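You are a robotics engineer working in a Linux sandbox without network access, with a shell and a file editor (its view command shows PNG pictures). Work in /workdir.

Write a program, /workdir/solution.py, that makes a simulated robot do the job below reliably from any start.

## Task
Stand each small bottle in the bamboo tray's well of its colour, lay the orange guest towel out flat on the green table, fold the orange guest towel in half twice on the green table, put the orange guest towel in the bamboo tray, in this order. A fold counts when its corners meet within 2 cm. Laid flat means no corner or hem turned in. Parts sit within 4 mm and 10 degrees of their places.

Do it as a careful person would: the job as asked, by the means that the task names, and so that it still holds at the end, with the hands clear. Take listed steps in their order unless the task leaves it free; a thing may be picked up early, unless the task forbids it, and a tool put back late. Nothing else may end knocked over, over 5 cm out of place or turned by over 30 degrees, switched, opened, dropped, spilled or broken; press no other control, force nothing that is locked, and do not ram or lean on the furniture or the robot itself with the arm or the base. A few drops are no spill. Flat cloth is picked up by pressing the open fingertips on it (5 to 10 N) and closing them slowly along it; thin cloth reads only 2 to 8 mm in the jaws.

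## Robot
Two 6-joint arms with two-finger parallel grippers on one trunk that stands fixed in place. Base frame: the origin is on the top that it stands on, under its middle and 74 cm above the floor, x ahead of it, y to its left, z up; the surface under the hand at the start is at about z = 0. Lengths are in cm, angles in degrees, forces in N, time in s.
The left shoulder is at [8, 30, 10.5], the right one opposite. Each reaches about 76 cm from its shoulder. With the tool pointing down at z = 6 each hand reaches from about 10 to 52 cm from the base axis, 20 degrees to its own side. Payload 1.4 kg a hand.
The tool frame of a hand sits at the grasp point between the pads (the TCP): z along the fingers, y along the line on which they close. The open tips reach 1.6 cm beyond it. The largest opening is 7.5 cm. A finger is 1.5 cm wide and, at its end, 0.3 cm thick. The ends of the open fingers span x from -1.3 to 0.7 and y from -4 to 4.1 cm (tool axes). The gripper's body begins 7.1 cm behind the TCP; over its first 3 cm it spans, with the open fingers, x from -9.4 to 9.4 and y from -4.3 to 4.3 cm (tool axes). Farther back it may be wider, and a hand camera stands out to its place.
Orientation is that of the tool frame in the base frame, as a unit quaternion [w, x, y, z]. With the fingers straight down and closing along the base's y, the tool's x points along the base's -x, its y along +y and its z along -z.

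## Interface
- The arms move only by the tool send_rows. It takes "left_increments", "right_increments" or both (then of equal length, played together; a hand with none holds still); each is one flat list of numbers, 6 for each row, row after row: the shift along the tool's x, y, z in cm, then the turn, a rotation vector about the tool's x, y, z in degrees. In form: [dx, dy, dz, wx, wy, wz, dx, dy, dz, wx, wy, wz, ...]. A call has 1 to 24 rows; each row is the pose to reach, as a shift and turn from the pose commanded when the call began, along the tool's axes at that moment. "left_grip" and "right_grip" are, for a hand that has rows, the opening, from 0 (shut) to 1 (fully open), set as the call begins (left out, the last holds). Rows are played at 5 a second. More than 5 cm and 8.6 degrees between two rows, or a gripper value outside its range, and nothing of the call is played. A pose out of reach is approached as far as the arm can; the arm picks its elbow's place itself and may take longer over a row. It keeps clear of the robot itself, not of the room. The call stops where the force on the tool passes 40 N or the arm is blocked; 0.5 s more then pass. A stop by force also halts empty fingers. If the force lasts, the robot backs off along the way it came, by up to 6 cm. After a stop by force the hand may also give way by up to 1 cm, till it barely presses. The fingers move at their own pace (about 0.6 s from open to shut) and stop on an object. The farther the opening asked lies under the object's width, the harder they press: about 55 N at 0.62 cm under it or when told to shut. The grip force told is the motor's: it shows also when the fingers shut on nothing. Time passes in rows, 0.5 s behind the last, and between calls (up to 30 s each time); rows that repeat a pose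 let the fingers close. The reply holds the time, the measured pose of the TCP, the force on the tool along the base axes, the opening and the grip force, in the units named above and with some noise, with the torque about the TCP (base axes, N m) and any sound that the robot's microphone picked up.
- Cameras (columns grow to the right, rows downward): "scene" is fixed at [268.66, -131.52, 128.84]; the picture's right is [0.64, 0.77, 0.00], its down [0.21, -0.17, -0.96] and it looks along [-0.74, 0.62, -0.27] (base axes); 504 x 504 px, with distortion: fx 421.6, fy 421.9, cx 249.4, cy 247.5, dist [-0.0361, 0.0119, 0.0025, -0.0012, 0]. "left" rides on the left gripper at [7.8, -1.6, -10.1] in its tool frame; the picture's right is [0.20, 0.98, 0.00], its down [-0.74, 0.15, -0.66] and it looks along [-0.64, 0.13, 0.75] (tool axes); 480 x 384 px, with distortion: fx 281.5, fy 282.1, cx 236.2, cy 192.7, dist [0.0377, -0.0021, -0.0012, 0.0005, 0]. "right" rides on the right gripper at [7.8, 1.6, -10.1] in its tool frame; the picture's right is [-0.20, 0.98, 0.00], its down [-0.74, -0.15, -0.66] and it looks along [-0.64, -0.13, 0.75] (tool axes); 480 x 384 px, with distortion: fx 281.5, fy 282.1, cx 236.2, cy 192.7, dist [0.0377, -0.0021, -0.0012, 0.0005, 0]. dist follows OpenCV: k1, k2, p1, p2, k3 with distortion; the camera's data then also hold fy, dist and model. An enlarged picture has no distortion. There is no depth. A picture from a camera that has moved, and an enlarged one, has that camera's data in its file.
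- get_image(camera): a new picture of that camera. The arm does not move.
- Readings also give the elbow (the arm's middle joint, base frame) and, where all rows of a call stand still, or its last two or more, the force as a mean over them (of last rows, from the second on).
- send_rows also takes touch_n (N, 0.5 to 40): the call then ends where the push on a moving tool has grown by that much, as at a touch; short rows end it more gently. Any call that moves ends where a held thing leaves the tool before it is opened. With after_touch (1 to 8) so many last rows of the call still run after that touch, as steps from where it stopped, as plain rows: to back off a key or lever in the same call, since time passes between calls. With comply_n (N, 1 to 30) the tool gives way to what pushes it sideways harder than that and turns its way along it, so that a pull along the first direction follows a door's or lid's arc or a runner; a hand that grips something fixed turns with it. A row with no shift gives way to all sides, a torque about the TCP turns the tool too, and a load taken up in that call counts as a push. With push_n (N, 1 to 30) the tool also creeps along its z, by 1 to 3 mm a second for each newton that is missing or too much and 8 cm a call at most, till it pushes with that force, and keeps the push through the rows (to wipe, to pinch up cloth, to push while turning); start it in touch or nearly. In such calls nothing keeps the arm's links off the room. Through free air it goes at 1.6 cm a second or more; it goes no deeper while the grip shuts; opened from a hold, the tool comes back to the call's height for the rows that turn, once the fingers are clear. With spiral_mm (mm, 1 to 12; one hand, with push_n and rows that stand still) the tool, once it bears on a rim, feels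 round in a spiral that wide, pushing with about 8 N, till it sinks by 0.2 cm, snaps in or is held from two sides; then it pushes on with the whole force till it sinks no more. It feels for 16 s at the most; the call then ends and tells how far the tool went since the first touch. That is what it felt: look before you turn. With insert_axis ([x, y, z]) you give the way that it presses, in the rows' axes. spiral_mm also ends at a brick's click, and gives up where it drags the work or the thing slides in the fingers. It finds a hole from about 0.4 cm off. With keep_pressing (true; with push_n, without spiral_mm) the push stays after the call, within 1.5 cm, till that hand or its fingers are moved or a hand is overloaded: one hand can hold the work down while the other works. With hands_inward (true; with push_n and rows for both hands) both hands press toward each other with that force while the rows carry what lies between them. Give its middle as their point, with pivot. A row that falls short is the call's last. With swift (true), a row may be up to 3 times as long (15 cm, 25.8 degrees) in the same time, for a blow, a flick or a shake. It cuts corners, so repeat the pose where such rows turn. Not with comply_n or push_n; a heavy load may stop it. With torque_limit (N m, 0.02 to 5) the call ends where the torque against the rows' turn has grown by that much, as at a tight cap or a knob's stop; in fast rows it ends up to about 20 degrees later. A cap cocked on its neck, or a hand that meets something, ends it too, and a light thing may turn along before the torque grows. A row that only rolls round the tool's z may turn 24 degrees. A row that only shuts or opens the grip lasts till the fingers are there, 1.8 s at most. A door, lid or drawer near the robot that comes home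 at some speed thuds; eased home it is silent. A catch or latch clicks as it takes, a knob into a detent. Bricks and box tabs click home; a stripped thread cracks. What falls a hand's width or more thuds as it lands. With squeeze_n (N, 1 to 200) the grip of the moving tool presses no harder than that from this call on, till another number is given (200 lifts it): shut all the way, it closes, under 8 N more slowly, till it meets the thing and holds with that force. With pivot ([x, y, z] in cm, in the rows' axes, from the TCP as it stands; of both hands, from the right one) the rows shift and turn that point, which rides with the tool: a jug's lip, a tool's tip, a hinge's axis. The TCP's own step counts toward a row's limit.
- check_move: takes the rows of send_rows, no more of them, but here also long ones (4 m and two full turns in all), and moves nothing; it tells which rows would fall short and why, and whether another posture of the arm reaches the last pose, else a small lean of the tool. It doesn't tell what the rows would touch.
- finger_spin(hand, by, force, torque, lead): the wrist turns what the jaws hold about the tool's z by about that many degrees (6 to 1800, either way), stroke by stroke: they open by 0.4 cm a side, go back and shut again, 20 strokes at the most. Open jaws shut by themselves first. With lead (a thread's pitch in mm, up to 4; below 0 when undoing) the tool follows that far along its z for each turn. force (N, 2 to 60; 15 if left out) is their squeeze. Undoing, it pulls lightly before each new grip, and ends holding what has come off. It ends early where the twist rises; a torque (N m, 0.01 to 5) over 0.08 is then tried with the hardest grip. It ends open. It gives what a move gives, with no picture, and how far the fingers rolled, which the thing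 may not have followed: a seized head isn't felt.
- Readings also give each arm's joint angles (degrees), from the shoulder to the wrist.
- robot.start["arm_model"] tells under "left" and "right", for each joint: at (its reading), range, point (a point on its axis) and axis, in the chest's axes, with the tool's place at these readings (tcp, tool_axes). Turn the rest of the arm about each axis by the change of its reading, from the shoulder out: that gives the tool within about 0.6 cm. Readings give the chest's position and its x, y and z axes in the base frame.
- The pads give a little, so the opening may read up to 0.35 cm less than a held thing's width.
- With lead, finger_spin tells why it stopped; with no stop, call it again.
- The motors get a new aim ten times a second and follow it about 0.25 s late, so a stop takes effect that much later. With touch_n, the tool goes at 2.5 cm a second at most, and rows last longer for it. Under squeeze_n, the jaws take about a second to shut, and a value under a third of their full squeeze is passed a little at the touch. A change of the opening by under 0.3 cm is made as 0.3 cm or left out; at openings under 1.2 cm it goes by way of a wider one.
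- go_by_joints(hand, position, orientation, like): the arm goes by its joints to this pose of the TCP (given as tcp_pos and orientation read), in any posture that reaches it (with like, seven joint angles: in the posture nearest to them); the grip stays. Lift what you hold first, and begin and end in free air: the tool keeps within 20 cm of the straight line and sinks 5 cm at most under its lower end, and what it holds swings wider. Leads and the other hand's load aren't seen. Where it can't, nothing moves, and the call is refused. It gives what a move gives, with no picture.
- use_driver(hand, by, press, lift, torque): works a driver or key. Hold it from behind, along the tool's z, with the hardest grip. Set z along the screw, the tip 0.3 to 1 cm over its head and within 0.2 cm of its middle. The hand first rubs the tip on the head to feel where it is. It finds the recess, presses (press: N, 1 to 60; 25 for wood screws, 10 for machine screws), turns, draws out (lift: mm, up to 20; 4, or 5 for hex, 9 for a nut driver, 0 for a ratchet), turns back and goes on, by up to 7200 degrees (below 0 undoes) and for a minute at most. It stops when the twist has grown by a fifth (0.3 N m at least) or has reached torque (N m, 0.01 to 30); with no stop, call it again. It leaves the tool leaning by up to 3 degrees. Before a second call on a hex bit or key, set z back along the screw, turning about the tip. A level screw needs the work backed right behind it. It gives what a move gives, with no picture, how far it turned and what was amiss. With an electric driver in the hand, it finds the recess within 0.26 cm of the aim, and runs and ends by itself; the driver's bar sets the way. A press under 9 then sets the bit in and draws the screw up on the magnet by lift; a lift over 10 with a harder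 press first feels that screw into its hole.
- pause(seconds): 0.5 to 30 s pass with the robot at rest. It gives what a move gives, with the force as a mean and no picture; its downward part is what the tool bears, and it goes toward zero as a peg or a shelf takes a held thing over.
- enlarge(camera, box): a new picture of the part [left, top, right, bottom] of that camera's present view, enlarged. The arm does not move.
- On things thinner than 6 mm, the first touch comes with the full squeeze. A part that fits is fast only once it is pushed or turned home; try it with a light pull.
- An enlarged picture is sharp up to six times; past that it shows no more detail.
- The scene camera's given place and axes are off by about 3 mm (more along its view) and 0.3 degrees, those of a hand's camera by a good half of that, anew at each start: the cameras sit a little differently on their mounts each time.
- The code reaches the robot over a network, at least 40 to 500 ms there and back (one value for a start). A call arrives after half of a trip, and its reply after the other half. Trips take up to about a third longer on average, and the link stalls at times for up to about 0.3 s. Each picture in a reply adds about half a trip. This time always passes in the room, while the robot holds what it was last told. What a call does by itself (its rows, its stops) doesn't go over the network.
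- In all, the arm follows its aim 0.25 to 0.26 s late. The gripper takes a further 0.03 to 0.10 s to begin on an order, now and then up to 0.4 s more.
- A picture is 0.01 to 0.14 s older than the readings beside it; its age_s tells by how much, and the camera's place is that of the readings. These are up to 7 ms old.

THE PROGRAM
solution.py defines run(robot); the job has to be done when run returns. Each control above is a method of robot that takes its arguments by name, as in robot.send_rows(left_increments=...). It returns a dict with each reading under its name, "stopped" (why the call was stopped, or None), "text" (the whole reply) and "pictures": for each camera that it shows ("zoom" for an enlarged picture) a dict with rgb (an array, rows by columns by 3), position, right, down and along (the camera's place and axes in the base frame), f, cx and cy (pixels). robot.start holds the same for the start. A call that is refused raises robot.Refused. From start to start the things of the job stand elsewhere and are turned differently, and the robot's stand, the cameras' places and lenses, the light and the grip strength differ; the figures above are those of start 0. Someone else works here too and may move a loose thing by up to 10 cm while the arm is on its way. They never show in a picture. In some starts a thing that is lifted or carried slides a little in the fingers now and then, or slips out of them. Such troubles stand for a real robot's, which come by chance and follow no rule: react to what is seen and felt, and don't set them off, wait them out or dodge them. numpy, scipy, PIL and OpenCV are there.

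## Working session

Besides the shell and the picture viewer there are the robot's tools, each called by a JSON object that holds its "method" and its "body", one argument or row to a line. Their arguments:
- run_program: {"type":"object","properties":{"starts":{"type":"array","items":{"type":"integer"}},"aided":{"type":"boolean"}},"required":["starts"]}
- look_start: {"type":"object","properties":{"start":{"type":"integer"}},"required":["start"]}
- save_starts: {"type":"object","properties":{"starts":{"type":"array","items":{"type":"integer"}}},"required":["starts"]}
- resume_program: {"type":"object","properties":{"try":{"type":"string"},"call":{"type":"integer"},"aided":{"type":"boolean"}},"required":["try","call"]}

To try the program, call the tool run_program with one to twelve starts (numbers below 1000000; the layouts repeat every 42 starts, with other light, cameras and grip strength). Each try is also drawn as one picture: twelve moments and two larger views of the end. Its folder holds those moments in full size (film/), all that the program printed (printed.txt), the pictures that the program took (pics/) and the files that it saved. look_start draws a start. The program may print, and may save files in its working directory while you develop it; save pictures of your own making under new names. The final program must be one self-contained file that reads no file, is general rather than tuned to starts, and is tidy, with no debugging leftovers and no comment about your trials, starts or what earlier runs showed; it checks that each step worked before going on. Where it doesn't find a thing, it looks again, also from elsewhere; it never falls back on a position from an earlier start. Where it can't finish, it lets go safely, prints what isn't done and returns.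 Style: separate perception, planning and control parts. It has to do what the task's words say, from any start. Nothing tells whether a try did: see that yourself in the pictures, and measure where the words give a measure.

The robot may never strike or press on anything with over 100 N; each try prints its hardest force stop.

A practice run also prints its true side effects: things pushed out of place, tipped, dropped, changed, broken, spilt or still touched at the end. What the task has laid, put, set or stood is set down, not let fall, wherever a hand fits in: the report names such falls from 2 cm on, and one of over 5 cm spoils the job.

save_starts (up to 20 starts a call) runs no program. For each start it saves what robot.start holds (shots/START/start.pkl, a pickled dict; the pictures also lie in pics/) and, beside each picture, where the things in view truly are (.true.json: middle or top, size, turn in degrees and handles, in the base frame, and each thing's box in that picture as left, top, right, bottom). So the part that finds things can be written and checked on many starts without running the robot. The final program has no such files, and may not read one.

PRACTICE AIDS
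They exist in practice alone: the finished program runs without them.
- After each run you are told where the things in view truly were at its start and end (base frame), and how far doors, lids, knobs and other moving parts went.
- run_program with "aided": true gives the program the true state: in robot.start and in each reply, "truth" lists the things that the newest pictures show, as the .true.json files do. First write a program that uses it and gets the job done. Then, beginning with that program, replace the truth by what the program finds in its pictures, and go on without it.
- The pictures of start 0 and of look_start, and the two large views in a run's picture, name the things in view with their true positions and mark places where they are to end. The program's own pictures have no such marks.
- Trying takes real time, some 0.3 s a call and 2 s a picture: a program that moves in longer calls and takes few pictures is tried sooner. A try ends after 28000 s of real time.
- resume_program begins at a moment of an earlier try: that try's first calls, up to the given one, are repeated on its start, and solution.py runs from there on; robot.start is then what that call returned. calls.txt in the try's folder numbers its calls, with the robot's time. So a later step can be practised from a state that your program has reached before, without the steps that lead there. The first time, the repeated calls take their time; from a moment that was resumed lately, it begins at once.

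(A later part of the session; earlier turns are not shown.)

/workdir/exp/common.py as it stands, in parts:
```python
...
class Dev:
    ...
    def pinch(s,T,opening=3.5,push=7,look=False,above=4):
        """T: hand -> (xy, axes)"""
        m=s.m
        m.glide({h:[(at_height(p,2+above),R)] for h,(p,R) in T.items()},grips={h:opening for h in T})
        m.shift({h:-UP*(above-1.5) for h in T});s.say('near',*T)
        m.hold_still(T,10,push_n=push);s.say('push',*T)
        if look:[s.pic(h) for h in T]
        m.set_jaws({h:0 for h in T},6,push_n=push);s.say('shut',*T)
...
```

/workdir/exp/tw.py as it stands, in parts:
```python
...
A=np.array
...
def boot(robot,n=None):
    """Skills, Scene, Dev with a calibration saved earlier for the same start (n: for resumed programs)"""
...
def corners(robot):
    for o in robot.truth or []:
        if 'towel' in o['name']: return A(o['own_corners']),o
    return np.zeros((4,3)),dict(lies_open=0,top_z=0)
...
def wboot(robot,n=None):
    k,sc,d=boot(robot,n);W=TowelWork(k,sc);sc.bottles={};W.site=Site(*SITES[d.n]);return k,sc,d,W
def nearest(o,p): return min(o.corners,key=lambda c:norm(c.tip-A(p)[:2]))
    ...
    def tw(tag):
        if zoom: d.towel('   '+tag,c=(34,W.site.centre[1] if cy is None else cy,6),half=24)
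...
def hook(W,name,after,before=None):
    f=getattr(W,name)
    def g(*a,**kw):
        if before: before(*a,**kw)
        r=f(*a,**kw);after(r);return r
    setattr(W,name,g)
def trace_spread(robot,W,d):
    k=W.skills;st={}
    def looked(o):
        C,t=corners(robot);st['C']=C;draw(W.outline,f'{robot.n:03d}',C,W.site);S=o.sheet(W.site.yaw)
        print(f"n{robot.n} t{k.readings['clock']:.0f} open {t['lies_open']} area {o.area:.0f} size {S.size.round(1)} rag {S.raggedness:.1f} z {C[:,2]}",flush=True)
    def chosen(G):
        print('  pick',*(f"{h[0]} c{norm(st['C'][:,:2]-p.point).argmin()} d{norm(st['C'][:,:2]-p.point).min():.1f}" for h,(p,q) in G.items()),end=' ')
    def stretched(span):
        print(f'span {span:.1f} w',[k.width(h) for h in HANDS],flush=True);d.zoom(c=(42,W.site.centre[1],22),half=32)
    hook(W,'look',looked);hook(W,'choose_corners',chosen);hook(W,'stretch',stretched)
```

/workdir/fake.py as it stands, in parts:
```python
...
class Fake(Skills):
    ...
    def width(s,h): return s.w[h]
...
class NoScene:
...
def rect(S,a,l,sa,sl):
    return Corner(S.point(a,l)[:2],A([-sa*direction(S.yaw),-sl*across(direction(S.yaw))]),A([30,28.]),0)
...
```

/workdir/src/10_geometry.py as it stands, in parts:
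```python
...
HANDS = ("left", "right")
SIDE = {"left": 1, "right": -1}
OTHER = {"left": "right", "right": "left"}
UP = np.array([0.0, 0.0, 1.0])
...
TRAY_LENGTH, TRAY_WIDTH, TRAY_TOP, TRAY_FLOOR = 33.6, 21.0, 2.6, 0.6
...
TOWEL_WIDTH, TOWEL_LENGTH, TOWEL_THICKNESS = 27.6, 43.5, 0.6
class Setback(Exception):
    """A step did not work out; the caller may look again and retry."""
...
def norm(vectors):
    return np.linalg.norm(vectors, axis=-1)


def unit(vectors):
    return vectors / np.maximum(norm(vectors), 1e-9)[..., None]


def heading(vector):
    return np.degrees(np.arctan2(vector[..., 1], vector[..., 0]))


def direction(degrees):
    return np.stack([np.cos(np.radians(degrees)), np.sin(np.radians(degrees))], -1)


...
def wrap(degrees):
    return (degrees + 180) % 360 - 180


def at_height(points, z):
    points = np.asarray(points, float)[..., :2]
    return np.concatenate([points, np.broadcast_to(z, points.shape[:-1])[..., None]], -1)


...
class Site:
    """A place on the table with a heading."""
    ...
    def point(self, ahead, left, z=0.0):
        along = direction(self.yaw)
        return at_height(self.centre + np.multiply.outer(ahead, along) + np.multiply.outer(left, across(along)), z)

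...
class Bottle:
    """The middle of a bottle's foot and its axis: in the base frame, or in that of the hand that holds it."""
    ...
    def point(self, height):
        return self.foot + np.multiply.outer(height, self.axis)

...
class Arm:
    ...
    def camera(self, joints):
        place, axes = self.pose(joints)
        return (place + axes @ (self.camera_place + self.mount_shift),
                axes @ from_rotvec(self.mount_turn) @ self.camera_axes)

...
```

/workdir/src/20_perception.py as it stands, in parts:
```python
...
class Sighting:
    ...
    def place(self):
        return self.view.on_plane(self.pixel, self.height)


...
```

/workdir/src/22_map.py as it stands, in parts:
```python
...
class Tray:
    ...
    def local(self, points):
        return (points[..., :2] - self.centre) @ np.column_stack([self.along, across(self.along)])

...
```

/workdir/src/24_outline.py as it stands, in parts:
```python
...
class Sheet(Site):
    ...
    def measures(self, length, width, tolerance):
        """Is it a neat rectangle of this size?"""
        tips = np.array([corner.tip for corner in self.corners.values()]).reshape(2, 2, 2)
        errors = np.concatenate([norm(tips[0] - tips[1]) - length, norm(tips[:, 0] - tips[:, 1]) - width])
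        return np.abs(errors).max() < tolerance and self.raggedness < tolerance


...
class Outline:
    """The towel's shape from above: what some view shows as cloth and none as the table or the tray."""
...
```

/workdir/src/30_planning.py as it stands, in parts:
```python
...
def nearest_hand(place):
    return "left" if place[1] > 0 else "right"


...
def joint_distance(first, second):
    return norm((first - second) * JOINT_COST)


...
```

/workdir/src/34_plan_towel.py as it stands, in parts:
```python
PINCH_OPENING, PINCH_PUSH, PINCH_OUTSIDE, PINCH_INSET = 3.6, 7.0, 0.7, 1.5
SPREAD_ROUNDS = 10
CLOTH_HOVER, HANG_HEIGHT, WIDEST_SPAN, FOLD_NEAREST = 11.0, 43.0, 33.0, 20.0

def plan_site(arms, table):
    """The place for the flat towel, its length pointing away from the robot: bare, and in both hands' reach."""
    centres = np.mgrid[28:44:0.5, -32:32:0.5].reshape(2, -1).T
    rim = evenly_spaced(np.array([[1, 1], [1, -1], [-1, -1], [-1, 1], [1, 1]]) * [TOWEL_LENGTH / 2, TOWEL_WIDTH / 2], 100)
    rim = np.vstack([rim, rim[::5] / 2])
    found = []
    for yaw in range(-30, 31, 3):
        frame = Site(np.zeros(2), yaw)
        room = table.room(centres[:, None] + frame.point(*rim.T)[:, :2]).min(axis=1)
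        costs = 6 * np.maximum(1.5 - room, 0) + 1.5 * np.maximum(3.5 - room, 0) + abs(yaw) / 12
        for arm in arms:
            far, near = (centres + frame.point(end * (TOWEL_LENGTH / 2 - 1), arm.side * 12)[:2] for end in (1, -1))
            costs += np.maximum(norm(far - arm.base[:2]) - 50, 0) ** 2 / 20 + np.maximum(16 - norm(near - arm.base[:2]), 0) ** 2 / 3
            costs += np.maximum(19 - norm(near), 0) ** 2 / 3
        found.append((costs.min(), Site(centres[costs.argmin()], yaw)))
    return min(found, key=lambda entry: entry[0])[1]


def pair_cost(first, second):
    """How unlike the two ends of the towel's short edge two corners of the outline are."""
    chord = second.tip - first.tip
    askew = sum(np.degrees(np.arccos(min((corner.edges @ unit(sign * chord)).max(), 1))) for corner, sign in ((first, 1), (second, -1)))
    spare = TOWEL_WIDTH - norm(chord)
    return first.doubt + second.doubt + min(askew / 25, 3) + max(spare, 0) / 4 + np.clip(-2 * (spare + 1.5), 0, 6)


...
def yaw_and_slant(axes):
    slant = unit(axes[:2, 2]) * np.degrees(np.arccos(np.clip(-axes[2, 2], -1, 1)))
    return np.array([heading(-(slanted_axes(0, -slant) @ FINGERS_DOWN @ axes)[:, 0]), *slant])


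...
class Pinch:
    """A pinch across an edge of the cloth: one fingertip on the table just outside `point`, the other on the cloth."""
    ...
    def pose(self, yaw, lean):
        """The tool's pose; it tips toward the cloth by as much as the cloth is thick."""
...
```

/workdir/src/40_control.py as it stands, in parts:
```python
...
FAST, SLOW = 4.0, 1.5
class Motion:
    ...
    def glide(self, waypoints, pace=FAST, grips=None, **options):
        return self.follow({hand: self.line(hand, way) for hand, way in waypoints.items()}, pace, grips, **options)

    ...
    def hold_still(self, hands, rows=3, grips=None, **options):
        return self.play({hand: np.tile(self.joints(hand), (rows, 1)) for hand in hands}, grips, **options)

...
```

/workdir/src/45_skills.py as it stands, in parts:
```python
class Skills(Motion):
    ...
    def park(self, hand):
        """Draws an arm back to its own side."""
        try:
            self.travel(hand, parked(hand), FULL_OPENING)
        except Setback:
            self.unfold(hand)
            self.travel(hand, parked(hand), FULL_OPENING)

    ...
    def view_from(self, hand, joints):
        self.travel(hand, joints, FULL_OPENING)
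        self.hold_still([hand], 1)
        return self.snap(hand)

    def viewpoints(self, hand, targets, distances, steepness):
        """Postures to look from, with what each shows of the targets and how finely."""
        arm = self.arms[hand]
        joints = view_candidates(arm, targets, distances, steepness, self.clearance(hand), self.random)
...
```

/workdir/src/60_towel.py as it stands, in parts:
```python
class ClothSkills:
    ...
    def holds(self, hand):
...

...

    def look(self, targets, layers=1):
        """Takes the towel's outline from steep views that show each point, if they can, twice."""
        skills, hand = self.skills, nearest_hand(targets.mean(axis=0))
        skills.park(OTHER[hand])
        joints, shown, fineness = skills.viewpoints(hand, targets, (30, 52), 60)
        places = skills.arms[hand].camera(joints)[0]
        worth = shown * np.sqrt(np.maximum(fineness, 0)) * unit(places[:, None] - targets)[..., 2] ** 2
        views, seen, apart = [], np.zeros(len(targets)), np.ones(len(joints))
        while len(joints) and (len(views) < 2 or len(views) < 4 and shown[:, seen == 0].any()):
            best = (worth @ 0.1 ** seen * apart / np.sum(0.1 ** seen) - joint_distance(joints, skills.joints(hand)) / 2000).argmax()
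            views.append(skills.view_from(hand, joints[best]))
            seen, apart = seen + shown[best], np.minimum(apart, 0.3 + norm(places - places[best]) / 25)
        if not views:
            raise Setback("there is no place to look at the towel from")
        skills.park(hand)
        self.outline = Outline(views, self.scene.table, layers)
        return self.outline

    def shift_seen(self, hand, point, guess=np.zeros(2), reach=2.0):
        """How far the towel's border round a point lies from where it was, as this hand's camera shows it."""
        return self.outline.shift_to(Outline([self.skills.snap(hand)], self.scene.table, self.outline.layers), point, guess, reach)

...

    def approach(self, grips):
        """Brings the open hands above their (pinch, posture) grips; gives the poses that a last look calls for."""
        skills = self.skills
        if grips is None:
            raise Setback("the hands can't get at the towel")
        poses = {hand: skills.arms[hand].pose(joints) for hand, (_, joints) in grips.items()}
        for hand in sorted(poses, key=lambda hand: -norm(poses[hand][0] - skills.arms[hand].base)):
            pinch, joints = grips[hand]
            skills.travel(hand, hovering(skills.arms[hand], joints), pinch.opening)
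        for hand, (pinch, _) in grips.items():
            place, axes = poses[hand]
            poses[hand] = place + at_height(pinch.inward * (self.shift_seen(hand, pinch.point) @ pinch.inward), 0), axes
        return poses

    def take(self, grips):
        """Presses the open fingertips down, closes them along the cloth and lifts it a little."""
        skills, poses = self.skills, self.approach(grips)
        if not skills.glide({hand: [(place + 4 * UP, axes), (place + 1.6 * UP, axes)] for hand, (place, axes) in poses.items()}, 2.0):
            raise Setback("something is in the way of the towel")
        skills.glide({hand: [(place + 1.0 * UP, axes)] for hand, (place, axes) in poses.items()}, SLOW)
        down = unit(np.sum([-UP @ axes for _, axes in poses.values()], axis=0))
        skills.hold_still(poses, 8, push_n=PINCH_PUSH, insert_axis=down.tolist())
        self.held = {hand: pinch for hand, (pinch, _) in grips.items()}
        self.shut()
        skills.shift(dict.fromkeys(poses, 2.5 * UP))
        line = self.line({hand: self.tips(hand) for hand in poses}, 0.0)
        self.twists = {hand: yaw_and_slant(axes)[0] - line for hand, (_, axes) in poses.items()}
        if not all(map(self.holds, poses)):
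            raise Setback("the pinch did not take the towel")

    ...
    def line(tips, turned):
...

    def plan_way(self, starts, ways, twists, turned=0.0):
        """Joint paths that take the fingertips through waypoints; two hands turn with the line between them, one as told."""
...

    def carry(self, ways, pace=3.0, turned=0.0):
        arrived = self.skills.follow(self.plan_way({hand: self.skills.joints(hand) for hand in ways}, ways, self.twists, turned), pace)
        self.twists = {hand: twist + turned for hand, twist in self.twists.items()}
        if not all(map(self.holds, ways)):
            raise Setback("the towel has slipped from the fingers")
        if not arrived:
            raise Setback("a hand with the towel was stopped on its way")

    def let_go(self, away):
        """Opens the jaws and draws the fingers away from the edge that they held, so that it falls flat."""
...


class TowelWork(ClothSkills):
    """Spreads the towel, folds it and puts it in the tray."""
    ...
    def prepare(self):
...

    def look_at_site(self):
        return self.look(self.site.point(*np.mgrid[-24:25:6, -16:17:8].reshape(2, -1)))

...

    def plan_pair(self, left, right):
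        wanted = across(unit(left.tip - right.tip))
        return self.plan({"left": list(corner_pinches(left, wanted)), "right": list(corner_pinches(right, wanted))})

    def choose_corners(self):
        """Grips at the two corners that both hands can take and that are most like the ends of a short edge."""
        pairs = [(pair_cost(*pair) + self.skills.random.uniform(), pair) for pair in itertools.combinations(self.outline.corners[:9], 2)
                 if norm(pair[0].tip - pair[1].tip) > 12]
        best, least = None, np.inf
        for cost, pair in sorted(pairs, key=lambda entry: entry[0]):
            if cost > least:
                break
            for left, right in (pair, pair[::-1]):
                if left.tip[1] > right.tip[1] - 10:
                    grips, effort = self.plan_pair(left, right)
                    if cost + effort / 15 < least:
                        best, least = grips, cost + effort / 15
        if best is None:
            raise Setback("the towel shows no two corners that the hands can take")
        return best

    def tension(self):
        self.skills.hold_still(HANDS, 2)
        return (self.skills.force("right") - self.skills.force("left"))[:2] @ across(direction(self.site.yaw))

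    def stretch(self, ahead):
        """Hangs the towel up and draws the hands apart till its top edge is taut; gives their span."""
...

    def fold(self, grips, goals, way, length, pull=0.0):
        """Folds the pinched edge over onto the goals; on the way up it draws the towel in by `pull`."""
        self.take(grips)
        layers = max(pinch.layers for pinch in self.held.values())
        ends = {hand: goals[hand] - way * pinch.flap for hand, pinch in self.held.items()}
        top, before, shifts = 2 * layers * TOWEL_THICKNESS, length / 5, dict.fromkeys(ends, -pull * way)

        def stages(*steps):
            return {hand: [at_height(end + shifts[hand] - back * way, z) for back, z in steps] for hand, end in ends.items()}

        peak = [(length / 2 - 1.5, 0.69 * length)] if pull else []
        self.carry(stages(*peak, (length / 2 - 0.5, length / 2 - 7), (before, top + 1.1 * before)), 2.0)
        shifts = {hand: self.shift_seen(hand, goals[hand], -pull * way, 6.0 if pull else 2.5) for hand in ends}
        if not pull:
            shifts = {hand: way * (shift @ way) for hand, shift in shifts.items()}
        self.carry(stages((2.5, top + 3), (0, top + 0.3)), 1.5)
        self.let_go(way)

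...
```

```bash
cd /workdir; python3 - <<'E'
import re
def sub(f,a,b):
    s=open(f).read();assert s.count(a)==1,(f,a,s.count(a));open(f,'w').write(s.replace(a,b))
def between(f,a,b,new):
    s=open(f).read();i=s.index(a);j=s.index(b,i);open(f,'w').write(s[:i]+new+s[j:])
f='src/60_towel.py'
between(f,'    def look(self, targets','    def shift_seen','''    def views_of(self, hand, targets, count):
        """Steep views from different places that together show the points, each if they can twice."""
        skills = self.skills
        joints, shown, fineness = skills.viewpoints(hand, at_height(targets, 0), (30, 52), 60)
        places = skills.arms[hand].camera(joints)[0]
        worth = shown * np.sqrt(np.maximum(fineness, 0)) * unit(places[:, None] - at_height(targets, 0))[..., 2] ** 2
        views, seen, apart = [], np.zeros(len(targets)), np.ones(len(joints))
        while len(views) < count and shown.any():
            best = (worth @ 0.1 ** seen * apart / np.sum(0.1 ** seen) - joint_distance(joints, skills.joints(hand)) / 2000).argmax()
            views.append(skills.view_from(hand, joints[best]))
            seen, apart = seen + shown[best], np.minimum(apart, 0.3 + norm(places - places[best]) / 25)
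        return views

    def look(self, targets, layers=1):
        """Takes the towel's outline round some points, with more views of any stretch of it that was hidden."""
        hand, views = nearest_hand(targets.mean(axis=0)), []
        self.skills.park(OTHER[hand])
        for count in (2, 1, 1, 1):
            views += self.views_of(hand, targets, count)
            self.outline = Outline(views, self.scene.table, layers)
            if len(self.outline.hidden) < 5:
                break
            targets = (self.outline.hidden[::5, None] + 4 * direction(np.arange(0, 360, 90))).reshape(-1, 2)
        self.skills.park(hand)
        return self.outline

''')
sub(f,'''    def approach(self, grips):
        """Brings the open hands above their (pinch, posture) grips; gives the poses that a last look calls for."""''','''    def approach(self, grips, exact):
        """Brings the open hands above their (pinch, posture) grips; gives the poses that a last look calls for."""''')
sub(f,'''            place, axes = poses[hand]
            poses[hand] = place + at_height(pinch.inward * (self.shift_seen(hand, pinch.point) @ pinch.inward), 0), axes
''','''            try:
                shift = pinch.inward * (self.shift_seen(hand, pinch.point) @ pinch.inward)
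                poses[hand] = poses[hand][0] + at_height(shift, 0), poses[hand][1]
            except Setback:
                if exact:
                    raise
''')
sub(f,'''    def take(self, grips):''','''    def take(self, grips, exact=True):''')
sub(f,'self.approach(grips)','self.approach(grips, exact)')
between(f,'    def look_at_site','    def plan_pair','''    def look_round(self, place, length, width, layers=1):
        """The outline of the towel, which is expected to fill a rectangle."""
        ahead, left = np.mgrid[-1:1:9j, -1:1:5j].reshape(2, -1)
        return self.look(place.point(ahead * (length / 2 + 2), left * (width / 2 + 2)), layers)

    def abreast(self, frame, span, stages):
        """Waypoints for the holding hands side by side, from (ahead, height) in a frame."""
        return {hand: [frame.point(ahead, SIDE[hand] * span / 2, z) for ahead, z in stages] for hand in self.held}

''')
between(f,'    def choose_corners','    def tension','''    def choose_corners(self, end, missed):
        """Grips at the two corners that are most like the ends of a short edge, by choice at one end (1 or -1) of the site."""
        def cost_of(pair):
            tips = np.array([corner.tip for corner in pair])
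            failures = sum(np.sum(norm(tips - point) < 3.5) for point in missed)
            return pair_cost(*pair) + self.skills.random.uniform() + 2 * failures - end * self.site.local(tips)[:, 0].mean() / 10

        pairs = [(cost_of(pair), pair) for pair in itertools.combinations(self.outline.corners[:9], 2) if norm(pair[0].tip - pair[1].tip) > 12]
        best, least = None, np.inf
        for cost, pair in sorted(pairs, key=lambda entry: entry[0]):
            if cost > least:
                break
            for left, right in (pair, pair[::-1]):
                if left.tip[1] > right.tip[1] - 10:
                    grips, effort = self.plan_pair(left, right)
                    if cost + effort / 15 < least:
                        best, least = grips, cost + effort / 15
        if best is None:
            raise Setback("the towel shows no two corners that the hands can take")
        return best

''')
between(f,'    def stretch','    def fold(self','''    def stretch(self):
        """Hangs the towel up and draws the hands apart till its top edge is taut; gives their span."""
        span = min(self.span(), TOWEL_WIDTH - 7)
        ways = self.abreast(self.site, span, [HANGING])
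        middle = np.mean([self.tips(hand) for hand in HANDS], axis=0)
        lifted = {hand: at_height(middle + (self.tips(hand) - middle) * span / self.span(), 15) for hand in HANDS}
        self.carry({hand: [lifted[hand], *ways[hand]] for hand in HANDS})
        slack = self.tension()
        while span < WIDEST_SPAN:
            span += 1.5
            self.carry(self.abreast(self.site, span, [HANGING]), 1.0)
            if self.tension() > slack + 7:
                break
        return self.span() - 1.0

    def lay(self, layings):
        """Lets the hanging towel down in the first of some (frame, span, stages) ways that the arms can go."""
        starts = {hand: self.skills.joints(hand) for hand in self.held}
        for frame, span, stages in layings:
            try:
                self.plan_way(starts, self.abreast(frame, span, stages), self.twists)
            except Setback:
                continue
            self.carry(self.abreast(frame, span, stages[:1]), 1.5)
            self.skills.hold_still(self.held, 4)
            self.carry(self.abreast(frame, span, stages[1:]), 2.5)
            return self.let_go(-direction(frame.yaw))
        raise Setback("there is no way to lay the towel down")

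    def lies_flat(self):
        sheet = self.outline.sheet(self.site.yaw)
        return sheet.measures(TOWEL_LENGTH, TOWEL_WIDTH, 1.4) and self.scene.table.room(self.outline.border).min() > -0.7

    def spread(self):
        """Hangs the towel from two corners and lays it down again, till it lies flat.

        The edge that hung free comes to lie smooth. So unless the hands seem to hold the ends of a short edge,
        that free edge is laid within their reach, to be taken next.
        """
        end, missed = 0, []
        for _ in range(SPREAD_ROUNDS):
            if self.lies_flat():
                return self.outline.sheet(self.site.yaw)
            try:
                grips = self.choose_corners(end, missed)
                missed += [pinch.point for pinch, _ in grips.values()]
                self.take(grips, exact=False)
                missed, span = [], self.stretch()
                whole = end >= 0 and abs(span - (TOWEL_WIDTH - 2 * PINCH_INSET)) < 2.4
                end = -1 if whole else int(span < TOWEL_WIDTH)
                self.lay(plan_layings(self.site, span, whole))
            except Setback as setback:
                print(f"Trying again: {setback}.")
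                self.free_hands()
            self.look_round(self.site, TOWEL_LENGTH, TOWEL_WIDTH)
        raise Setback("the towel does not come to lie flat")

    def free_hands(self):
        """Lowers what is still held onto the site, lets it go and draws both arms back."""
        skills = self.skills
        if any(self.holds(hand) and self.tips(hand)[2] > 5 for hand in self.held):
            top = min(max(self.tips(hand)[2] for hand in self.held), 25)
            ways = self.abreast(self.site, 20, [(6, top), (-10, 2)])
            try:
                self.carry(ways, 2.5, checked=False)
            except Setback:
                skills.glide({hand: [(at_height(skills.pose(hand)[0], 5), None)] for hand in self.held}, SLOW, touch_n=20)
        if self.held:
            self.let_go(-direction(self.site.yaw))
        for hand in sorted(HANDS, key=lambda hand: -SIDE[hand] * skills.pose(hand)[0][1]):
            skills.park(hand)

''')
sub(f,'def carry(self, ways, pace=3.0, turned=0.0):','def carry(self, ways, pace=3.0, turned=0.0, checked=True):')
sub(f,'        if not all(map(self.holds, ways)):\n            raise Setback("the towel has slipped','        if checked and not all(map(self.holds, ways)):\n            raise Setback("the towel has slipped')
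f='src/34_plan_towel.py'
sub(f,'CLOTH_HOVER, HANG_HEIGHT, WIDEST_SPAN, FOLD_NEAREST = 11.0, 43.0, 33.0, 20.0','CLOTH_HOVER, HANGING, WIDEST_SPAN, FOLD_NEAREST = 11.0, (12.0, 43.0), 32.0, 20.0')
sub(f,'''            costs += np.maximum(norm(far - arm.base[:2]) - 50, 0) ** 2 / 20 + np.maximum(16 - norm(near - arm.base[:2]), 0) ** 2 / 3
            costs += np.maximum(19 - norm(near), 0) ** 2 / 3
''','''            costs += np.maximum(norm(far - arm.base[:2]) - 50, 0) ** 2 / 20 + np.maximum(19 - norm(near), 0) ** 2 / 3
            costs += sum(np.maximum((16 if other is arm else 26) - norm(near - other.base[:2]), 0) ** 2 / 3 for other in arms)
''')
sub(f,'def pair_cost(','''def landing(drop, start, end):
    """(Ahead, height) stages that lay a hanging cloth; they begin shallow, or its hem would buckle under."""
    left_over = max(drop - (start - end), 0)
    return [(start, drop + 1.5), (start - 0.24 * drop, 0.94 * drop), (start - 0.41 * drop, 0.83 * drop), (end + 4, 4 + left_over), (end, 1.0)]


def plan_layings(site, span, whole):
    """Ways to lay the towel, the best first, as (frame, span, stages). A long top edge is turned to run along the site."""
    flap = Pinch(site.centre, UP).flap
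    drop = TOWEL_LENGTH - flap
    if whole:
        for shift, spare in ((0, 4.5), (0, 2.0), (1.5, 2.0)):
            yield site, span, landing(drop, TOWEL_LENGTH / 2 + shift + spare, flap + shift - TOWEL_LENGTH / 2)
    if span > TOWEL_WIDTH:
        for turned, shift in itertools.product((-90, 90, -65, 65, -40, 40), (1, 5)):
            yield Site(site.point(shift, 0)[:2], site.yaw + turned), span, landing(TOWEL_WIDTH - flap, 14, -10.5)
    for end in (-16, -11):
        yield site, min(span, TOWEL_WIDTH - 1), landing(drop, 16, end)


def pair_cost(''')
f='exp/tw.py'
sub(f,"k,sc,d=boot(robot,n);W=TowelWork(k,sc);sc.bottles={};","k,sc,d=boot(robot,n);W=TowelWork(k,sc);sc.bottles.update({c+'2':Bottle(at_height(w,TRAY_FLOOR),UP) for c,w in sc.tray.wells.items()});")
sub(f,"def trace_spread(robot,W,d):\n    k=W.skills;st={}","def trace_spread(robot,W,d):\n    k=W.skills;st={'C':np.zeros((4,3))}")
sub(f,"rag {S.raggedness:.1f} z {C[:,2]}\",flush=True)","rag {S.raggedness:.1f} z {C[:,2]} v{len(o.views)}\",flush=True)")
sub(f,"""    hook(W,'look',looked);""","""    hook(W,'let_go',lambda r:0,lambda away:print(f"  laid {wrap(heading(-away)-W.site.yaw):.0f}",*(W.site.local(W.tips(h)).round(0) for h in W.held),end=' '))
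    hook(W,'look',looked);""")
sub(f,"[k.width(h) for h in HANDS],flush=True)","[k.width(h) for h in HANDS],end='')")
E
cat > exp/e17.py <<'E'
SPREAD_ROUNDS=6
@guarded
def run(robot):
    k,sc,d,W=wboot(robot);old=W.site;trace_spread(robot,W,d)
    W.prepare();print('site',W.site.centre,W.site.yaw);W.look(W.outline.border[::15])
    W.spread();print('FLAT')
E
./build.sh exp/common.py exp/tw.py exp/e17.py; cat fake.py; cat t23.py
```

```text
"""kinematic stand-in for the robot, to test plans offline"""
from off import *
A=np.array
class Fake(Skills):
    def __init__(s,n=1):
        class R: pass
        r=R();r.start=pickle.load(open(f'/workdir/shots/{n}/start.pkl','rb'));super().__init__(r)
        s.q={h:PARKED+[25*SIDE[h],0,0,0,0,0] for h in HANDS};s.w=dict.fromkeys(HANDS,.4);s.log=[]
    def joints(s,h): return s.q[h]
    def width(s,h): return s.w[h]
    def follow(s,paths,pace=0,grips=None,**o):
        for h,p in paths.items(): s.q[h]=p[-1]
        s.log.append(paths);return True
    def play(s,rows,grips=None,**o): return s.follow(rows)
class NoScene:
    def blocks(s): return []
def rect(S,a,l,sa,sl):
    return Corner(S.point(a,l)[:2],A([-sa*direction(S.yaw),-sl*across(direction(S.yaw))]),A([30,28.]),0)
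def rep(k,W,tag):
    P=k.log[-1];g=min(k.arms[h].clearance(P[h],[],k.arms[OTHER[h]].all_spheres(P[OTHER[h]] if OTHER[h] in P else k.q[OTHER[h]],3.6),3.6,floor=-1.5).min() for h in P)
    print(tag,f'gap {g:.1f}',*(f'{h[0]} m {Arm.joint_margin(P[h]).min():.0f} dq {np.abs(np.diff(P[h],axis=0)).max():.0f} q {P[h][-1].round().astype(int)} ys {yaw_and_slant(k.pose(h)[1]).round().astype(int)}' for h in P))
_pc=plan_carrying
import builtins
def plan_carrying_dbg(arms,starts,tips,yaws,gaps):
    P=_pc(arms,starts,tips,yaws,gaps);G=gaps(P)
    for i in range(0,len(P),2): print(tips[i,:,2].round(),P[i].round().astype(int).tolist(),G[i].round(1))
    return P
def dbg(): _pc.__globals__['plan_carrying']=plan_carrying_dbg
from t18 import *
class Q(FW):
    def carry(s,ways,*a,**k):
        TowelWork.carry(s,ways,*a,**k)
for yaw in (-10,0,10):
  for y0 in (-18,-8,-3,2,8,15):
    line=f'yaw {yaw} y {y0}:'
    for xn in (19,23):
      line+=f'  x{xn} '
      for sd,n in ((1,'left'),(1,'right'),(-1,'left'),(-1,'right')):
        k=Fake();W=Q(k,NoScene());S=sheet(Site(A([xn+10.6,y0]),yaw),(21.2,27.6))
        c,G,goals,way=W.plan_side_fold(S,sd,n);e=' '
        if c<99:
            try: W.fold(G,goals,way,TOWEL_WIDTH)
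            except Setback as x: e='T' if 'arm' in str(x) else 'X'
        line+=f'{c:4.0f}{e}'
    print(line,flush=True)
```

```bash
cd /workdir; cat t18.py | head -40; cat > t28.py <<'E'
from t18 import *
import t18
for c,yaw in (((35,0),0),((36.5,-5),0),((34.5,-21.5),18),((39,-17),0),((35,15),0),((33,25),-12),((35,8),0)):
    site=Site(A(c,float),yaw);line=f'{c} {yaw}:'
    k=Fake();W=TowelWork(k,NoScene());W.site=site;t=time.time()
    cs=[rect(site,8,s*10,1,s) for s in (1,-1)];G,e=W.plan_pair(*cs)
    if G is None: print(line,'no grips');continue
    for h in HANDS:k.q[h]=G[h][1]
    W.held={h:G[h][0] for h in HANDS};l=W.line({h:W.tips(h) for h in HANDS},0);W.twists={h:yaw_and_slant(k.pose(h)[1])[0]-l for h in HANDS}
    W.tension=lambda:0
    try: W.stretch()
    except Setback as x: print(line,'stretch',x);continue
    q=dict(k.q)
    for fr,sp,st in list(plan_layings(site,32,False))+list(plan_layings(site,25,True))[:3]:
        try: W.plan_way(q,W.abreast(fr,sp,st),W.twists);ok='ok'
        except Setback: ok='--'
        line+=f' {fr.yaw-yaw:.0f}{ok}'
    print(line,W.twists,round(time.time()-t),flush=True)
E
python3 t28.py
```

```text
from fake import *
class FW(TowelWork):
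    def shift_seen(s,hand,point,guess=np.zeros(2),reach=2): return guess
    def tension(s): return 0 if s.span()<25.5 else 10
    def carry(s,ways,*a,**k):
        super().carry(ways,*a,**k);rep(s.skills,s,'   ')
def sheet(S,size): return Sheet(S.centre,S.yaw,A(size),{(e,sd):rect(S,e*size[0]/2,sd*size[1]/2,e,sd) for e in(1,-1) for sd in (1,-1)},0)
if __name__=='__main__':
  for c,yaw in [((36,0),0),((36,-7),-3),((37,-10),-9),((39,-18),0),((35,15),0)]:
    k=Fake();W=FW(k,NoScene());S=W.site=Site(A(c,float),yaw);t=time.time();print(c,yaw)
    try:
        G,cost=W.plan_pair(rect(S,10,14,1,1),rect(S,10,-14,1,-1));print('cost',cost)
        W.take(G);rep(k,W,'pinch')
        W.stretch(12)
        W.lay(24.6,TOWEL_LENGTH/2+2)
    except Setback as e: print(e)
    try:
        k.park('left');k.park('right');k.w=dict.fromkeys(HANDS,.4)
        W.fold_length(sheet(S,(43.5,27.6)))
    except Setback as e: print(e)
    print(time.time()-t)
(35, 0) 0: -90ok -90ok 90ok 90ok -65ok -65ok 65ok 65ok -40ok -40ok 40ok 40ok 0ok 0ok 0ok 0ok 0ok {'left': np.float64(-179.886539410872), 'right': np.float64(-0.6759544194554792)} 25
(36.5, -5) 0: -90ok -90ok 90ok 90ok -65ok -65ok 65ok 65ok -40ok -40ok 40ok 40ok 0ok 0ok 0ok 0ok 0ok {'left': np.float64(-179.3224901514917), 'right': np.float64(-0.1118254835148349)} 20
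(34.5, -21.5) 18: -90ok -90-- 90-- 90ok -65ok -65ok 65ok 65ok -40ok -40ok 40ok 40ok 0ok 0ok 0ok 0ok 0ok {'left': np.float64(-179.43161627653174), 'right': np.float64(-180.21640080425507)} 31
(39, -17) 0: -90-- -90-- 90-- 90ok -65ok -65-- 65ok 65ok -40ok -40ok 40ok 40ok 0ok 0ok 0ok 0ok 0ok {'left': np.float64(-179.0829773865799), 'right': np.float64(0.002860083295018967)} 28
(35, 15) 0: -90ok -90ok 90ok 90-- -65ok -65ok 65ok 65ok -40ok -40ok 40ok 40ok 0ok 0ok 0ok 0ok 0ok {'left': np.float64(-179.89159747533088), 'right': np.float64(-0.6806893004765016)} 24
(33, 25) -12: -90ok -90ok 90-- 90-- -65ok -65ok 65ok 65ok -40ok -40ok 40ok 40ok 0ok 0ok 0ok 0ok 0ok {'left': np.float64(-180.0064257071163), 'right': np.float64(-0.8008806012642822)} 25
(35, 8) 0: -90ok -90ok 90ok 90ok -65ok -65ok 65ok 65ok -40ok -40ok 40ok 40ok 0ok 0ok 0ok 0ok 0ok {'left': np.float64(-179.8891420448311), 'right': np.float64(-0.678443496993907)} 22
```

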